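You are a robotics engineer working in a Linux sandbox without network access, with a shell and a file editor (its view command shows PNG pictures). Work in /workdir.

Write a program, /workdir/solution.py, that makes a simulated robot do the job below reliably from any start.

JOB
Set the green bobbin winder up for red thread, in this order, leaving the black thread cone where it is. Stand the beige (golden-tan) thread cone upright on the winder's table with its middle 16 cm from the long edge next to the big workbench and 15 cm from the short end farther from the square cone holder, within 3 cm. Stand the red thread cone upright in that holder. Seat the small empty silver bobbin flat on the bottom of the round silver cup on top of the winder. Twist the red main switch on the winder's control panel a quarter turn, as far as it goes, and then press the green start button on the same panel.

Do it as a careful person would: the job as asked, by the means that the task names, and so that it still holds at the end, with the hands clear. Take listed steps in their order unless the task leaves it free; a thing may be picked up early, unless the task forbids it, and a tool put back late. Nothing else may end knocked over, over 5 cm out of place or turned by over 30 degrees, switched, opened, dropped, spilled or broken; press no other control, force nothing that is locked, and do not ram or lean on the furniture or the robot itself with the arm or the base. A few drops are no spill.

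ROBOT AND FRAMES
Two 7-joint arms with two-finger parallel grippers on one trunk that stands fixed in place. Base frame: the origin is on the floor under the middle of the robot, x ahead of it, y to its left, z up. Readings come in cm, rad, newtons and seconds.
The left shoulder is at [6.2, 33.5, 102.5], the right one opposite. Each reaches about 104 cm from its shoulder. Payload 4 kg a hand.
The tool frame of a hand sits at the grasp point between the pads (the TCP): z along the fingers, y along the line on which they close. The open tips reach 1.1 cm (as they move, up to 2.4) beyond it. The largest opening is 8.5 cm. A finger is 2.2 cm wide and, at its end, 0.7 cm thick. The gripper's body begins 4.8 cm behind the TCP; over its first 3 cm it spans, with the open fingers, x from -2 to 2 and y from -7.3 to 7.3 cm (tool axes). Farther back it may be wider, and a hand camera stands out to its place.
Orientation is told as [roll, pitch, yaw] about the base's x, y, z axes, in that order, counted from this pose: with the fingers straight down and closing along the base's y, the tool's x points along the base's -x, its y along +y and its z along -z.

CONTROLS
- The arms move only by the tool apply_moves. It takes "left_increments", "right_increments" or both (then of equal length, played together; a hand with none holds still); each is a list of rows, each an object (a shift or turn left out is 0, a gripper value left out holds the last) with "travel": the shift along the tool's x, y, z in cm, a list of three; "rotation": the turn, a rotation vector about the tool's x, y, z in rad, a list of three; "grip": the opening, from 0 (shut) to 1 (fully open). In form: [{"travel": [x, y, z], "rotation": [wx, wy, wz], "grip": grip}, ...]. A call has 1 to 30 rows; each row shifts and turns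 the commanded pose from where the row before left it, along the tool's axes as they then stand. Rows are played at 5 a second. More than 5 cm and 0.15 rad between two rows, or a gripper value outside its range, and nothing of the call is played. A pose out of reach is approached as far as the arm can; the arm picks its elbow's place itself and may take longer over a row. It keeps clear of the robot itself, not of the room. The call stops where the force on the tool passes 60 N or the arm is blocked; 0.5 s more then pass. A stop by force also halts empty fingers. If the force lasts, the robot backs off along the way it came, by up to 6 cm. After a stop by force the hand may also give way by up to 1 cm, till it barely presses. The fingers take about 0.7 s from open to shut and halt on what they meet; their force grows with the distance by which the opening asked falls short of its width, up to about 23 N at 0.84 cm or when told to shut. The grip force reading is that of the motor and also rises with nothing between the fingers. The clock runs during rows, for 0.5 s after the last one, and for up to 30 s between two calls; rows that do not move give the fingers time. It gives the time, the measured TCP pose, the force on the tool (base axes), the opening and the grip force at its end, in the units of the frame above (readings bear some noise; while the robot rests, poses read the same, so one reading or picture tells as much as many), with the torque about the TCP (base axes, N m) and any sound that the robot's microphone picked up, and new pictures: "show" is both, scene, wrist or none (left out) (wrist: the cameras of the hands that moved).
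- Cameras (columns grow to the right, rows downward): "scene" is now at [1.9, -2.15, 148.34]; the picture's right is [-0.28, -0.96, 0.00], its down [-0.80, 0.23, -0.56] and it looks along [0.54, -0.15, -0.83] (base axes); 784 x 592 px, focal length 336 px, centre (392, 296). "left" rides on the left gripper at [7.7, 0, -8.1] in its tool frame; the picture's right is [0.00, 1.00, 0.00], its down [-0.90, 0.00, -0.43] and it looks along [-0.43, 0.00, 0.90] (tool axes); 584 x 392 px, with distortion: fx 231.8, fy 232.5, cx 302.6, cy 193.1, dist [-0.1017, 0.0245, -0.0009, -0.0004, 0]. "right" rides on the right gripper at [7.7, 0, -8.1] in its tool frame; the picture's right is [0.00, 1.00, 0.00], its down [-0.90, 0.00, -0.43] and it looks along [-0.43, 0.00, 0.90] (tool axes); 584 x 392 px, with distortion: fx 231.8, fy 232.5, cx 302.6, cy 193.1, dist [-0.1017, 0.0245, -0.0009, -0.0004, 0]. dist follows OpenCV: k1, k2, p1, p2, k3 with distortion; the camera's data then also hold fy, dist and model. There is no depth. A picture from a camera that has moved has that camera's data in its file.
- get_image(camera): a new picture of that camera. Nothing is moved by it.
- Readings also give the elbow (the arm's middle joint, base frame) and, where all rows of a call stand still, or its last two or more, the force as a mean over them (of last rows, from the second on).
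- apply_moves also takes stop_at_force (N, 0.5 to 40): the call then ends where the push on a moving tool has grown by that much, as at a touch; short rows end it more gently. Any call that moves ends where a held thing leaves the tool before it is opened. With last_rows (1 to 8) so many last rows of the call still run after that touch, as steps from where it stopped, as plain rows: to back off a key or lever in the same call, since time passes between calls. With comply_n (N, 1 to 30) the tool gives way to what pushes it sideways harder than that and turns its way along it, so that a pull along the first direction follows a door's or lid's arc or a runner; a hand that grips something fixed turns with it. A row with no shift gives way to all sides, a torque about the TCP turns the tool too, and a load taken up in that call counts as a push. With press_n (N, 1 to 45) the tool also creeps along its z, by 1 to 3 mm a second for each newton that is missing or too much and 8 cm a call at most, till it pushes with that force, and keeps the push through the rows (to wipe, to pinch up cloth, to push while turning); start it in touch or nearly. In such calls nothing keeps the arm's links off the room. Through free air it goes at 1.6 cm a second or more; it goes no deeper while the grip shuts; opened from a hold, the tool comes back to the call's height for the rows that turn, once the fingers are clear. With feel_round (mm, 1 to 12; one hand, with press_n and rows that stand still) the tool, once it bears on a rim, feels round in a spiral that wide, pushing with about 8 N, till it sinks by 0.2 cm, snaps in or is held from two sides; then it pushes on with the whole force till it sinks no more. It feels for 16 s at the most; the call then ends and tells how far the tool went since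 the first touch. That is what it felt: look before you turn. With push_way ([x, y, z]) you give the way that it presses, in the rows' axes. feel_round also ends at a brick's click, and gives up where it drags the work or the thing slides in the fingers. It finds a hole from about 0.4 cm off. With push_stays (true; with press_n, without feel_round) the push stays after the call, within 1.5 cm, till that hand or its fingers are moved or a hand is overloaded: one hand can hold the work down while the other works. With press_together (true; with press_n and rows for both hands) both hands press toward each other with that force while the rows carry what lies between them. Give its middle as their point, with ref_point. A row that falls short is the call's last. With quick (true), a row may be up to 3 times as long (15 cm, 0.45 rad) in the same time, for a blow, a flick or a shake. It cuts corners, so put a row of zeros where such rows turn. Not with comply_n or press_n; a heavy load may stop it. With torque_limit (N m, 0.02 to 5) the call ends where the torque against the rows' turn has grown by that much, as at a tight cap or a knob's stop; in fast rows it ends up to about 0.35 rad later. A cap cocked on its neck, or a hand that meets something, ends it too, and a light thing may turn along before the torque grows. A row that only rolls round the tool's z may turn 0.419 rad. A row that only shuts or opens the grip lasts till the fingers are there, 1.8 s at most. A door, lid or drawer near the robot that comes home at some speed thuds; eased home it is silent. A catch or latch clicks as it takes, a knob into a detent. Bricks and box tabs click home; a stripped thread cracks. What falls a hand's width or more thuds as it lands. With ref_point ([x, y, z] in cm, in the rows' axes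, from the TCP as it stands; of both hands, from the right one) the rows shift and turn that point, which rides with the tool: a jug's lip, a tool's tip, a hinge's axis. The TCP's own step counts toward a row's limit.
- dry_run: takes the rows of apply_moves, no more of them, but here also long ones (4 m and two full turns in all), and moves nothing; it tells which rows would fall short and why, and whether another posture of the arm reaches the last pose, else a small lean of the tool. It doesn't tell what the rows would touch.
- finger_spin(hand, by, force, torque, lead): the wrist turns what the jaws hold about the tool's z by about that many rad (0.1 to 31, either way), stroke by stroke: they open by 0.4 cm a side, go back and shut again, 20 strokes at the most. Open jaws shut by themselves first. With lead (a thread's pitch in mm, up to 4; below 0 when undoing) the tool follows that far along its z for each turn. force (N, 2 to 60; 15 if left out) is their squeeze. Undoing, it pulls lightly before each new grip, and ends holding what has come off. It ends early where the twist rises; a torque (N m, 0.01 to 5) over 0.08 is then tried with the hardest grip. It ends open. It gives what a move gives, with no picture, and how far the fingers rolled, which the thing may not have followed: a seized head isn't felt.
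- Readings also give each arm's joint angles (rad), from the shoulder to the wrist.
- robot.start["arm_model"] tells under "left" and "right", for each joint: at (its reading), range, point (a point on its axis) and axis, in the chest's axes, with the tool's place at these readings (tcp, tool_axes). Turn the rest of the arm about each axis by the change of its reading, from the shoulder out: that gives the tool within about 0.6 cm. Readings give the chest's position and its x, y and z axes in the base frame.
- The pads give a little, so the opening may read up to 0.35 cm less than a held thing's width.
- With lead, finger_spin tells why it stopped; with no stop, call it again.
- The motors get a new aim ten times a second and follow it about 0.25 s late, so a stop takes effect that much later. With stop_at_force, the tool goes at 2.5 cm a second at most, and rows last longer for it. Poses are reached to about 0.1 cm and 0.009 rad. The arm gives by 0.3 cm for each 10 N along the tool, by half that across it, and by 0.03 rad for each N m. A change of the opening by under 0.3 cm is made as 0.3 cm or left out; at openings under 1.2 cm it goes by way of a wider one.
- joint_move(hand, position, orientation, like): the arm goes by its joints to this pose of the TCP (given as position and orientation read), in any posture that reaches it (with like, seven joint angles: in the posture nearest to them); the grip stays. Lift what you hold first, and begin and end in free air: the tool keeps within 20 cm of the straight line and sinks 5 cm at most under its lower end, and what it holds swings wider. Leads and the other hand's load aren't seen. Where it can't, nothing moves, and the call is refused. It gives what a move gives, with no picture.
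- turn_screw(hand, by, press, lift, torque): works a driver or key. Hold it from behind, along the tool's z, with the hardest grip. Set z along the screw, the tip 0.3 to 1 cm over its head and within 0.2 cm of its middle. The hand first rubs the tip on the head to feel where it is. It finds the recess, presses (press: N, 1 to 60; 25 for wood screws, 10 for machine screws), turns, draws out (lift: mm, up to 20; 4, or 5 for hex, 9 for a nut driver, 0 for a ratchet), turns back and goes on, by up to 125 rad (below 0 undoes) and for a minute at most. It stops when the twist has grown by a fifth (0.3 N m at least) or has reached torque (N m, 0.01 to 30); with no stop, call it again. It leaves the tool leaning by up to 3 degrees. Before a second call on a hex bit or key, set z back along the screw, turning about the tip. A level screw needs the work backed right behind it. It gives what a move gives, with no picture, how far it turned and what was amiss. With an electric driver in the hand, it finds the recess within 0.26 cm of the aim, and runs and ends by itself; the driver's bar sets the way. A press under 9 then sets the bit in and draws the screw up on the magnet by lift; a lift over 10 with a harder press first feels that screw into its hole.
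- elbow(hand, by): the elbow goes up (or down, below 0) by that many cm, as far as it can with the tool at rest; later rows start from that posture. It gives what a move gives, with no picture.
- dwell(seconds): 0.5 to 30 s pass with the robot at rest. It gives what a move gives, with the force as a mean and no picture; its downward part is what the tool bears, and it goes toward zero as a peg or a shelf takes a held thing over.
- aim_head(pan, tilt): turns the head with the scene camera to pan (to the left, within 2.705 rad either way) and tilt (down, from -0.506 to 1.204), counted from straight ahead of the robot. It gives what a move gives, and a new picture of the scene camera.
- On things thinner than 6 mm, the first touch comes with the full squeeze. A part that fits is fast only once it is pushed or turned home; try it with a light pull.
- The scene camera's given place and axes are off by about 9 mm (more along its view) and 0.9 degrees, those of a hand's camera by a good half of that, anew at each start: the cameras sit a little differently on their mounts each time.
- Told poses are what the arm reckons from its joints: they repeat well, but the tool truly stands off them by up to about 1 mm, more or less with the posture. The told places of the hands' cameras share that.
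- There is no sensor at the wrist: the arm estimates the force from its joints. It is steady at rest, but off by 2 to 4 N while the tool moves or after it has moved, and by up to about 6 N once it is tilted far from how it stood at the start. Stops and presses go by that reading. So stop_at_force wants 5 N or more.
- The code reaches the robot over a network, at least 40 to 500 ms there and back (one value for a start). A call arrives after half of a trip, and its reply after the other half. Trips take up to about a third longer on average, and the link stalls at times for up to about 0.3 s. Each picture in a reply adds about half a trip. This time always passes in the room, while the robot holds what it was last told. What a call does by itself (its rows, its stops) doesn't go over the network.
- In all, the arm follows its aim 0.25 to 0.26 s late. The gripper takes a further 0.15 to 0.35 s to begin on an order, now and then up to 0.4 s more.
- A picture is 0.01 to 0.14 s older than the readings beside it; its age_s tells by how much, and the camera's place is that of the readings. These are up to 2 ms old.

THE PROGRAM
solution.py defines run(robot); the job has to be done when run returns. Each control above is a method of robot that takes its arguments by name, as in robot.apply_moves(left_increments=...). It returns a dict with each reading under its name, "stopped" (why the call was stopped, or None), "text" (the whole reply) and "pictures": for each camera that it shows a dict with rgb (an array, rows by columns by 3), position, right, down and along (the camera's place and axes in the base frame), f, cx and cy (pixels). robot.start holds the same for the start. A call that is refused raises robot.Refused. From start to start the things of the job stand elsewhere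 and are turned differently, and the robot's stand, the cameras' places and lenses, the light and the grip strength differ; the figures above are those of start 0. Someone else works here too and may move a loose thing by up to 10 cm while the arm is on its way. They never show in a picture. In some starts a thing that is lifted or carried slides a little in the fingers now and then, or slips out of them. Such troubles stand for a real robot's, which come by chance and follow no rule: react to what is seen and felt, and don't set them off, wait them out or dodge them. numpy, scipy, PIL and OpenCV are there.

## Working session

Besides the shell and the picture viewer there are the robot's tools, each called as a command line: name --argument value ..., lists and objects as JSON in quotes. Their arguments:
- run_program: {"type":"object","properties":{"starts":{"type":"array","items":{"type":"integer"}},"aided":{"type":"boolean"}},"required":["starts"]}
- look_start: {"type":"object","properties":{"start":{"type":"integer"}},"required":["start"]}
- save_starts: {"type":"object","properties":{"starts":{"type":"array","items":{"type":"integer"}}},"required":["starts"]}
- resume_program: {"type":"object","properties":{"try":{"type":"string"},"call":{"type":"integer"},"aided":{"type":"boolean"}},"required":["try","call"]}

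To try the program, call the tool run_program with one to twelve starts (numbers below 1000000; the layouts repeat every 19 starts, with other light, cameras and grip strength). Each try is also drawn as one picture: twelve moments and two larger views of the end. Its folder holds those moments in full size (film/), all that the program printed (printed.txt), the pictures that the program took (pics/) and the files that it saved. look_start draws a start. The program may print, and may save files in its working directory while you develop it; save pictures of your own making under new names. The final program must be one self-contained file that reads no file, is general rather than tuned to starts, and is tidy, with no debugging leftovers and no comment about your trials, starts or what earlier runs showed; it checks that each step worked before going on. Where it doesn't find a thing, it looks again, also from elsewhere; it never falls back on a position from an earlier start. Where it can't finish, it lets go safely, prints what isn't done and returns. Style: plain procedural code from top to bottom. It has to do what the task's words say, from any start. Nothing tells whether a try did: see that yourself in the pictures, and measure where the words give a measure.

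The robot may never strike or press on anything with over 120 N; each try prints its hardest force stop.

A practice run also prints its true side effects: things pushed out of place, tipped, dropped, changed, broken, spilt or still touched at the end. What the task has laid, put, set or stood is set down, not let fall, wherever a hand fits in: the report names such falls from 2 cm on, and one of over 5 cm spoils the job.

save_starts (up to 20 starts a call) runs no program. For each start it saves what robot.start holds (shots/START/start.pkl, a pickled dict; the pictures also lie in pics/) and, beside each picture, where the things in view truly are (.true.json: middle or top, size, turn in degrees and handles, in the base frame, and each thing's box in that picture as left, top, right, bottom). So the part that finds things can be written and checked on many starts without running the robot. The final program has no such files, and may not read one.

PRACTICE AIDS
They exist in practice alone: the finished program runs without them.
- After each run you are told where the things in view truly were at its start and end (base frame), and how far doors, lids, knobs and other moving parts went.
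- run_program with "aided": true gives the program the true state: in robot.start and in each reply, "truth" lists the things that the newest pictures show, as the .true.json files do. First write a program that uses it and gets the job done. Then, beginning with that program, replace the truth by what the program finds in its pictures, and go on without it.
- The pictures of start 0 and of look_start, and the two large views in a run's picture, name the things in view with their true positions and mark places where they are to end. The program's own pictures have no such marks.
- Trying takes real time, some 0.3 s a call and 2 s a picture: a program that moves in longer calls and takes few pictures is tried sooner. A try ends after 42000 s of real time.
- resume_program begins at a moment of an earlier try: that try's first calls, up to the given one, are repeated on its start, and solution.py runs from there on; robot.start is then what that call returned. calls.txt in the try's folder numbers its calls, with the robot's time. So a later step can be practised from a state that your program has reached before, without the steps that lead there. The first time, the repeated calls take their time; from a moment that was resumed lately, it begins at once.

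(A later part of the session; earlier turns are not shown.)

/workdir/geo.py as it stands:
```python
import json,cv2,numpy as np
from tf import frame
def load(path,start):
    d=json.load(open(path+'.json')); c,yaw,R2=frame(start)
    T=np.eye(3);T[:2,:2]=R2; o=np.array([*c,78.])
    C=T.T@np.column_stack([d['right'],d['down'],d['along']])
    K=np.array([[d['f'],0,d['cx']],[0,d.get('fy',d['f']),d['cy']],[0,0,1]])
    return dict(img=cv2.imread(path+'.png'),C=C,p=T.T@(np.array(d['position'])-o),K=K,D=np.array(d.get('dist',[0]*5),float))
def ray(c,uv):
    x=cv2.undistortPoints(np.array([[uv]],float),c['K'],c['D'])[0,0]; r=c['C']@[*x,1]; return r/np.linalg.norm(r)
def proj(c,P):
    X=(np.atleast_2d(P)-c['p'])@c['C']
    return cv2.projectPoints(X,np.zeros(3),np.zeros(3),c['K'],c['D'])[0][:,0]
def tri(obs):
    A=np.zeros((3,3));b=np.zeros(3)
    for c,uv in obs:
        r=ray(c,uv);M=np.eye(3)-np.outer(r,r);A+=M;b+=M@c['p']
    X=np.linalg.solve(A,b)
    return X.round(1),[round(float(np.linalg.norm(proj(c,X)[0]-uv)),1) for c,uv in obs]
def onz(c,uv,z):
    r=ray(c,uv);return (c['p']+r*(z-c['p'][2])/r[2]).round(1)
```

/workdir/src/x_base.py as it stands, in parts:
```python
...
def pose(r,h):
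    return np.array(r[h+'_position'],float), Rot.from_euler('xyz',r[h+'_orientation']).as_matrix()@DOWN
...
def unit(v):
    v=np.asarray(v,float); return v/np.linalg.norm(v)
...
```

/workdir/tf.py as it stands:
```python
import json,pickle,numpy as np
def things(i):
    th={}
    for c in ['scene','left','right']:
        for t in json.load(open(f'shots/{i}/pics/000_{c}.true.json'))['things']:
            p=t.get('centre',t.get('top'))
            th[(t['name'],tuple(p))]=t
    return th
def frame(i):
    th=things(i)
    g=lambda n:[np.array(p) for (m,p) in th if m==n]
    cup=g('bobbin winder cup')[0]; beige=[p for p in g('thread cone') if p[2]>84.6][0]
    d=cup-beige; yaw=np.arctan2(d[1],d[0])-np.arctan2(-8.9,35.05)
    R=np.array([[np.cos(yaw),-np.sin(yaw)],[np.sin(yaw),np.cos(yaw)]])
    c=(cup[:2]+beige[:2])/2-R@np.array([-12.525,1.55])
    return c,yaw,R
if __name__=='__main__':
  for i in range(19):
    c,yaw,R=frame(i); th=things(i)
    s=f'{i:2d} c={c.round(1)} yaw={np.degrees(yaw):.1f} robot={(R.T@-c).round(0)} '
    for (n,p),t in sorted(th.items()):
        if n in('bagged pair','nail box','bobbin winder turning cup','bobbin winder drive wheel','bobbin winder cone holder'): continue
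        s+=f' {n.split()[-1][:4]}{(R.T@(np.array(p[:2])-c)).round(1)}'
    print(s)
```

View /workdir/v/a.png

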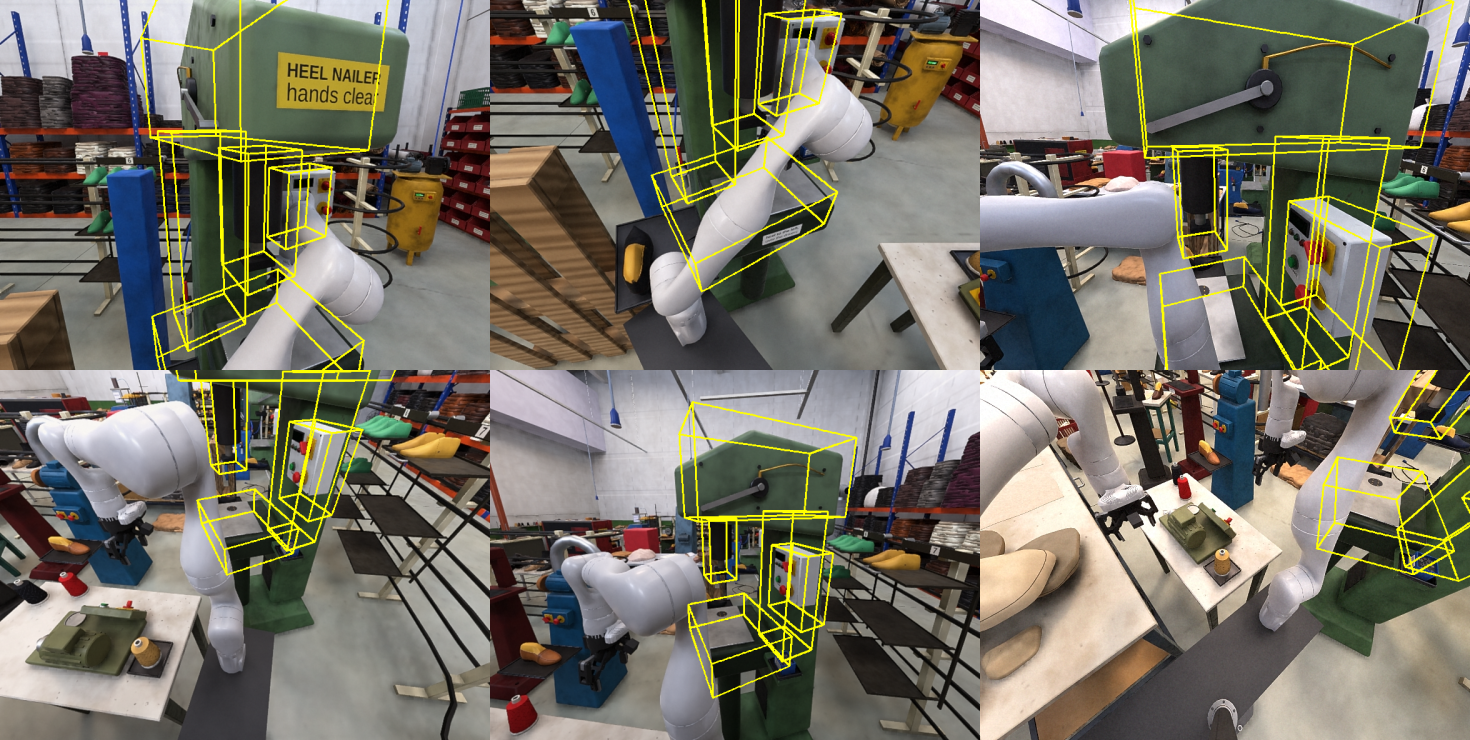

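```bash
cd /workdir
cat > k1.py <<'E'
import pickle,numpy as np,sys
sys.path.insert(0,'src')
from x_base import *
s=pickle.load(open('shots/0/start.pkl','rb'));m=s['arm_model']['right']
L=pickle.load(open('runs/002_start0/log.pkl','rb'))[2:]
off=np.array(s['chest position'])
def fk(q):
    R=np.eye(3);t=off.copy();P=[];A=[]
    for i in range(7):
        a=unit(m['axis'][i]);p=np.array(m['point'][i]);P.append(R@p+t);A.append(R@a)
        Q=Rot.from_rotvec(a*(q[i]-m['at'][i])).as_matrix();t=t+R@(p-Q@p);R=R@Q
    return np.array(P),np.array(A),R@np.array(m['tcp'])+t,R@np.array(m['tool_axes']).T
def step(q,p,R,w):
    for _ in range(3):
        P,A,t,Q=fk(q);J=np.vstack([np.cross(A,t-P).T/100,A.T]);e=np.r_[(p-t)/100,Rot.from_matrix(R@Q.T).as_rotvec()]
        q=q+w*np.linalg.pinv(J*w)@e if False else q+w*(np.linalg.pinv(J*w)@e)
    return q
for a,b in zip(L[:-1],L[1:]):
    q=np.array(a['right_joint angles']);p0,R0=pose(a,'right');p1,R1=pose(b,'right')
    if np.linalg.norm(p1-p0)<3: continue
    rv=Rot.from_matrix(R0.T@R1).as_rotvec()
    for k in np.linspace(0,1,21)[1:]: q=step(q,p0+(p1-p0)*k,R0@Rot.from_rotvec(rv*k).as_matrix(),np.ones(7))
    P,A,t,Q=fk(np.array(b['right_joint angles']))
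    print((q-b['right_joint angles']).round(2),fk(q)[0][3].round(0),P[3].round(0),np.round(a['right_elbow']),(t-p1).round(2))
E
python3 k1.py
```

```text
[ 0.  0.  0. -0. -0.  0.  0.] [ 18. -47. 140.] [ 18. -47. 140.] [ 19. -50. 138.] [ 0.02 -0.01 -0.01]
[ 0.  0.  0.  0. -0. -0.  0.] [ 30. -56. 129.] [ 30. -56. 129.] [ 18. -47. 140.] [ 0.01 -0.04  0.  ]
[-0.   -0.   -0.   -0.    0.01 -0.   -0.  ] [ 27. -68. 114.] [ 27. -68. 114.] [ 30. -56. 129.] [-0.03  0.05  0.02]
[ 0. -0. -0. -0.  0.  0. -0.] [ 28. -69. 107.] [ 28. -69. 107.] [ 27. -68. 114.] [ 0.   -0.04  0.02]
[-0.  0.  0.  0. -0. -0.  0.] [ 27. -68. 114.] [ 27. -68. 114.] [ 28. -69. 107.] [-0. -0.  0.]
[ 0.    0.01  0.01 -0.   -0.01  0.    0.01] [ 36. -61. 112.] [ 36. -61. 111.] [ 27. -68. 114.] [-0.03  0.04 -0.01]
[-0.  0.  0.  0. -0. -0.  0.] [ 37. -62. 105.] [ 37. -62. 104.] [ 36. -61. 111.] [-0.    0.03 -0.03]
[-0.   -0.01 -0.02  0.    0.01 -0.   -0.01] [ 36. -61. 112.] [ 36. -61. 112.] [ 37. -62. 104.] [ 0.01  0.01 -0.05]
[-0. -0. -0. -0.  0.  0. -0.] [ 28. -69. 105.] [ 28. -69. 105.] [ 36. -61. 112.] [0.01 0.06 0.01]
[ 0.  0. -0.  0. -0. -0.  0.] [ 27. -56. 131.] [ 27. -56. 131.] [ 24. -54. 134.] [ 0.02 -0.08 -0.06]
[ 0.  0.  0. -0. -0.  0.  0.] [ 24. -54. 134.] [ 24. -54. 134.] [ 27. -56. 131.] [ 0.04 -0.02 -0.01]
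[-0. -0. -0.  0.  0. -0. -0.] [ 20. -67. 124.] [ 20. -67. 124.] [ 24. -54. 134.] [ 0.02 -0.01 -0.04]
[ 0.    0.01  0.01  0.   -0.01  0.    0.01] [ 22. -68. 120.] [ 22. -68. 120.] [ 20. -67. 124.] [ 0.06 -0.    0.01]
[ 0.   -0.01 -0.01  0.    0.01 -0.   -0.01] [ 20. -67. 124.] [ 20. -67. 124.] [ 22. -68. 120.] [ 0.   -0.03 -0.04]
[ 0. -0.  0.  0.  0.  0. -0.] [ 17. -40. 143.] [ 17. -40. 143.] [ 20. -66. 124.] [0.06 0.06 0.04]
[-0.  0.  0.  0. -0. -0.  0.] [ 32. -39. 135.] [ 32. -39. 135.] [ 17. -40. 143.] [ 0.05  0.07 -0.  ]
[ 0.04  0.02  0.09 -0.   -0.08 -0.01  0.06] [ 31. -33. 136.] [ 32. -34. 136.] [ 32. -39. 135.] [ 0.01 -0.04 -0.02]
[ 0.03  0.02  0.06 -0.   -0.06 -0.01  0.04] [ 33. -34. 135.] [ 33. -35. 135.] [ 32. -34. 136.] [0.03 0.06 0.06]
[ 0.01  0.    0.02 -0.   -0.01 -0.    0.01] [ 32. -35. 136.] [ 32. -35. 135.] [ 33. -35. 135.] [-0.05  0.06 -0.02]
[-0.   -0.   -0.   -0.    0.01  0.   -0.  ] [ 33. -63. 115.] [ 33. -63. 115.] [ 32. -35. 136.] [0.01 0.04 0.04]
[ 0.    0.    0.    0.   -0.01 -0.    0.01] [ 33. -64. 108.] [ 33. -64. 108.] [ 33. -63. 115.] [ 0.04 -0.04 -0.04]
```

```bash
cd /workdir
cat > m4.py <<'E'
from geo import *
from scipy.optimize import least_squares
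from scipy.spatial.transform import Rotation as Rot
import pickle
ids=(8,11,15,22,26,30,33,37,41)
H={i:load(f'runs/002_start0/pics/{i:03d}_right',0) for i in ids}
sift=cv2.SIFT_create(contrastThreshold=0.01)
F={i:sift.detectAndCompute(cv2.resize(H[i]['img'],None,fx=2,fy=2,interpolation=cv2.INTER_CUBIC),None) for i in ids}
M=[]
def rays(c,uv):
    x=cv2.undistortPoints(uv[:,None],c['K'],c['D'])[:,0]; x=np.c_[x,np.ones(len(x))];return x/np.linalg.norm(x,axis=1)[:,None]
def epi(a,b,ra,rb):
    A=ra@a[0].T;B=rb@b[0].T;n=np.cross(A,b[1]-a[1]);n/=np.linalg.norm(n,axis=1)[:,None];return (n*B).sum(1)*232
for i in ids:
  for j in ids:
    if j<=i: continue
    ms=[m for m,n in cv2.BFMatcher().knnMatch(F[i][1],F[j][1],k=2) if m.distance<0.75*n.distance]
    a=np.array([F[i][0][m.queryIdx].pt for m in ms])/2-0.375;b=np.array([F[j][0][m.trainIdx].pt for m in ms])/2-.375
    ok=np.linalg.norm(a-b,axis=1)>3
    if ok.sum()<3: continue
    ra,rb=rays(H[i],a[ok]),rays(H[j],b[ok]);e=epi((H[i]['C'],H[i]['p']),(H[j]['C'],H[j]['p']),ra,rb);ok=abs(e)<6
    if ok.sum()>3: M.append((i,j,ra[ok],rb[ok]))
print(sum(len(m[2]) for m in M))
def cam(c,x): return c['C']@Rot.from_rotvec(x[3:6]).as_matrix(),c['p']+c['C']@x[:3]
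def res(x): return np.concatenate([epi(cam(H[i],x),cam(H[j],x),a,b) for i,j,a,b in M]+[x[:3]/.4*.5,x[3:]/.008*.5])
r=least_squares(res,np.zeros(6),loss='cauchy',f_scale=.5);print(r.x.round(4),np.median(abs(res(r.x))),np.median(abs(res(r.x*0))))
for c in H.values(): c['C'],c['p']=cam(c,r.x)
pickle.dump(H,open('H.pkl','wb'))
def ortho(c,o,a,b,w,h,s):
    g=np.mgrid[0:int(h*s),0:int(w*s)];P=np.array(o)+g[1].reshape(-1,1)/s*np.array(a)+g[0].reshape(-1,1)/s*np.array(b)
    uv=proj(c,P).reshape(g.shape[1],g.shape[2],2).astype(np.float32);im=cv2.remap(c['img'],uv[...,0],uv[...,1],cv2.INTER_CUBIC)
    for k in range(0,int(w)+1): cv2.line(im,(k*s,0),(k*s,12 if k%5==0 else 5),(255,255,0))
    for k in range(0,int(h)+1): cv2.line(im,(0,k*s),(12 if k%5==0 else 5,k*s),(255,255,0))
    return im
up=np.array([0,.5,.866]);o=np.array([-16.7,-6.95,8.5])+up*6-[7.3,0,0]
ims=[ortho(H[i],o,[1,0,0],-up,25,13,30) for i in (11,15,22,8)]
cv2.imwrite('v/a.png',np.vstack([np.hstack(ims[:2]),np.hstack(ims[2:])]))
E
python3 m4.py
```

```text
1122
[-0.393  -0.1123  0.1173 -0.0068  0.0076  0.0021] 0.6015820638327768 0.7976926097351111
```

View /workdir/v/a.png

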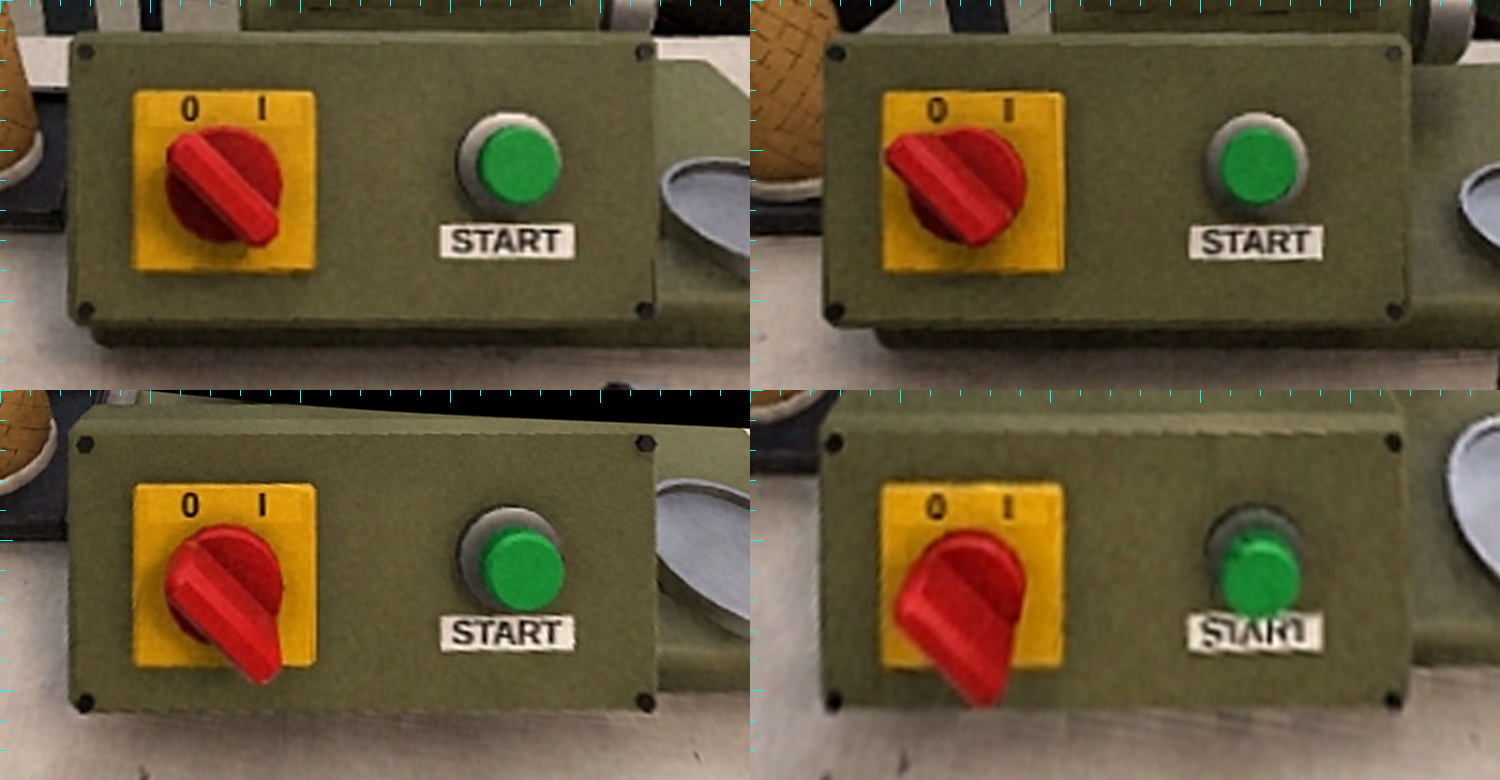

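```bash
cd /workdir; cat > m5.py <<'E'
from geo import *
import pickle,itertools
H=pickle.load(open('H.pkl','rb'))
def line(im,c,P,s,col): cv2.polylines(im,[((proj(c,P)+.5)*s*16-8).astype(np.int32)],False,col,1,cv2.LINE_AA,4)
def box(im,c,s,lo,hi,ang=0,piv=(0,0,0),col=(0,255,255)):
    a=np.radians(ang);T=np.array([[1,0,0],[0,np.cos(a),-np.sin(a)],[0,np.sin(a),np.cos(a)]])
    for a in itertools.product((0,1),repeat=3):
        for k in range(3):
            if a[k]==0:
                p=np.array([(lo,hi)[a[j]][j] for j in range(3)],float);q=p.copy();q[k]=hi[k]
                line(im,c,(p+np.linspace(0,1,20)[:,None]*(q-p))@T.T+piv,s,col)
def circ(im,c,s,cen,r,a=(1,0,0),b=(0,1,0),col=(255,255,0)):
    t=np.linspace(0,2*np.pi,60)[:,None];line(im,c,np.array(cen)+r*(np.cos(t)*a+np.sin(t)*b),s,col)
def draw(i,crop,s):
    c=H[i];im=cv2.resize(c['img'],None,fx=s,fy=s,interpolation=cv2.INTER_CUBIC)
    box(im,c,s,(-40,-22,0),(40,22,0));box(im,c,s,(-22,-7,0),(12,14,3))
    box(im,c,s,(-5.2,0,-4.8),(14.4,2.5,4.9),-30,(-16.7,-6.8,8.4))
    box(im,c,s,(-11.3,4.4,13),(-4.6,11.4,17));box(im,c,s,(-36,0,0),(-24,12,1.5))
    for u,r in ((-16.5,5.6),(.5,5.6),(3.7,2.5)): circ(im,c,s,(u,8,8.5),r,(0,1,0),(0,0,1))
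    circ(im,c,s,(5,-2.9,4.2),3.1)
    for x,y,z in ((-30,6,.5),(19,-9.9,0),(33,-11.9,0)):
        for h,r in ((0,3.4),(.7,3.3),(11.2,2.2),(12.8,.95)): circ(im,c,s,(x,y,z+h),r)
    for h in (0,1.4): circ(im,c,s,(-15.8,-17.3,h),1.25)
    return im[crop[1]*s:crop[3]*s,crop[0]*s:crop[2]*s]
a=draw(33,(100,50,580,330),2);b=draw(26,(240,80,584,310),2);c=draw(41,(150,90,450,260),3);d=draw(11,(170,60,470,340),2)
out=np.zeros((1120,1660,3),np.uint8)
for im,(x,y) in ((a,(0,0)),(b,(960,0)),(c,(0,560)),(d,(960,560))): out[y:y+im.shape[0],x:x+im.shape[1]]=im
cv2.imwrite('v/a.png',out)
E
python3 m5.py
```

```text
/workdir/m5.py:4: RuntimeWarning: invalid value encountered in cast
  def line(im,c,P,s,col): cv2.polylines(im,[((proj(c,P)+.5)*s*16-8).astype(np.int32)],False,col,1,cv2.LINE_AA,4)
```

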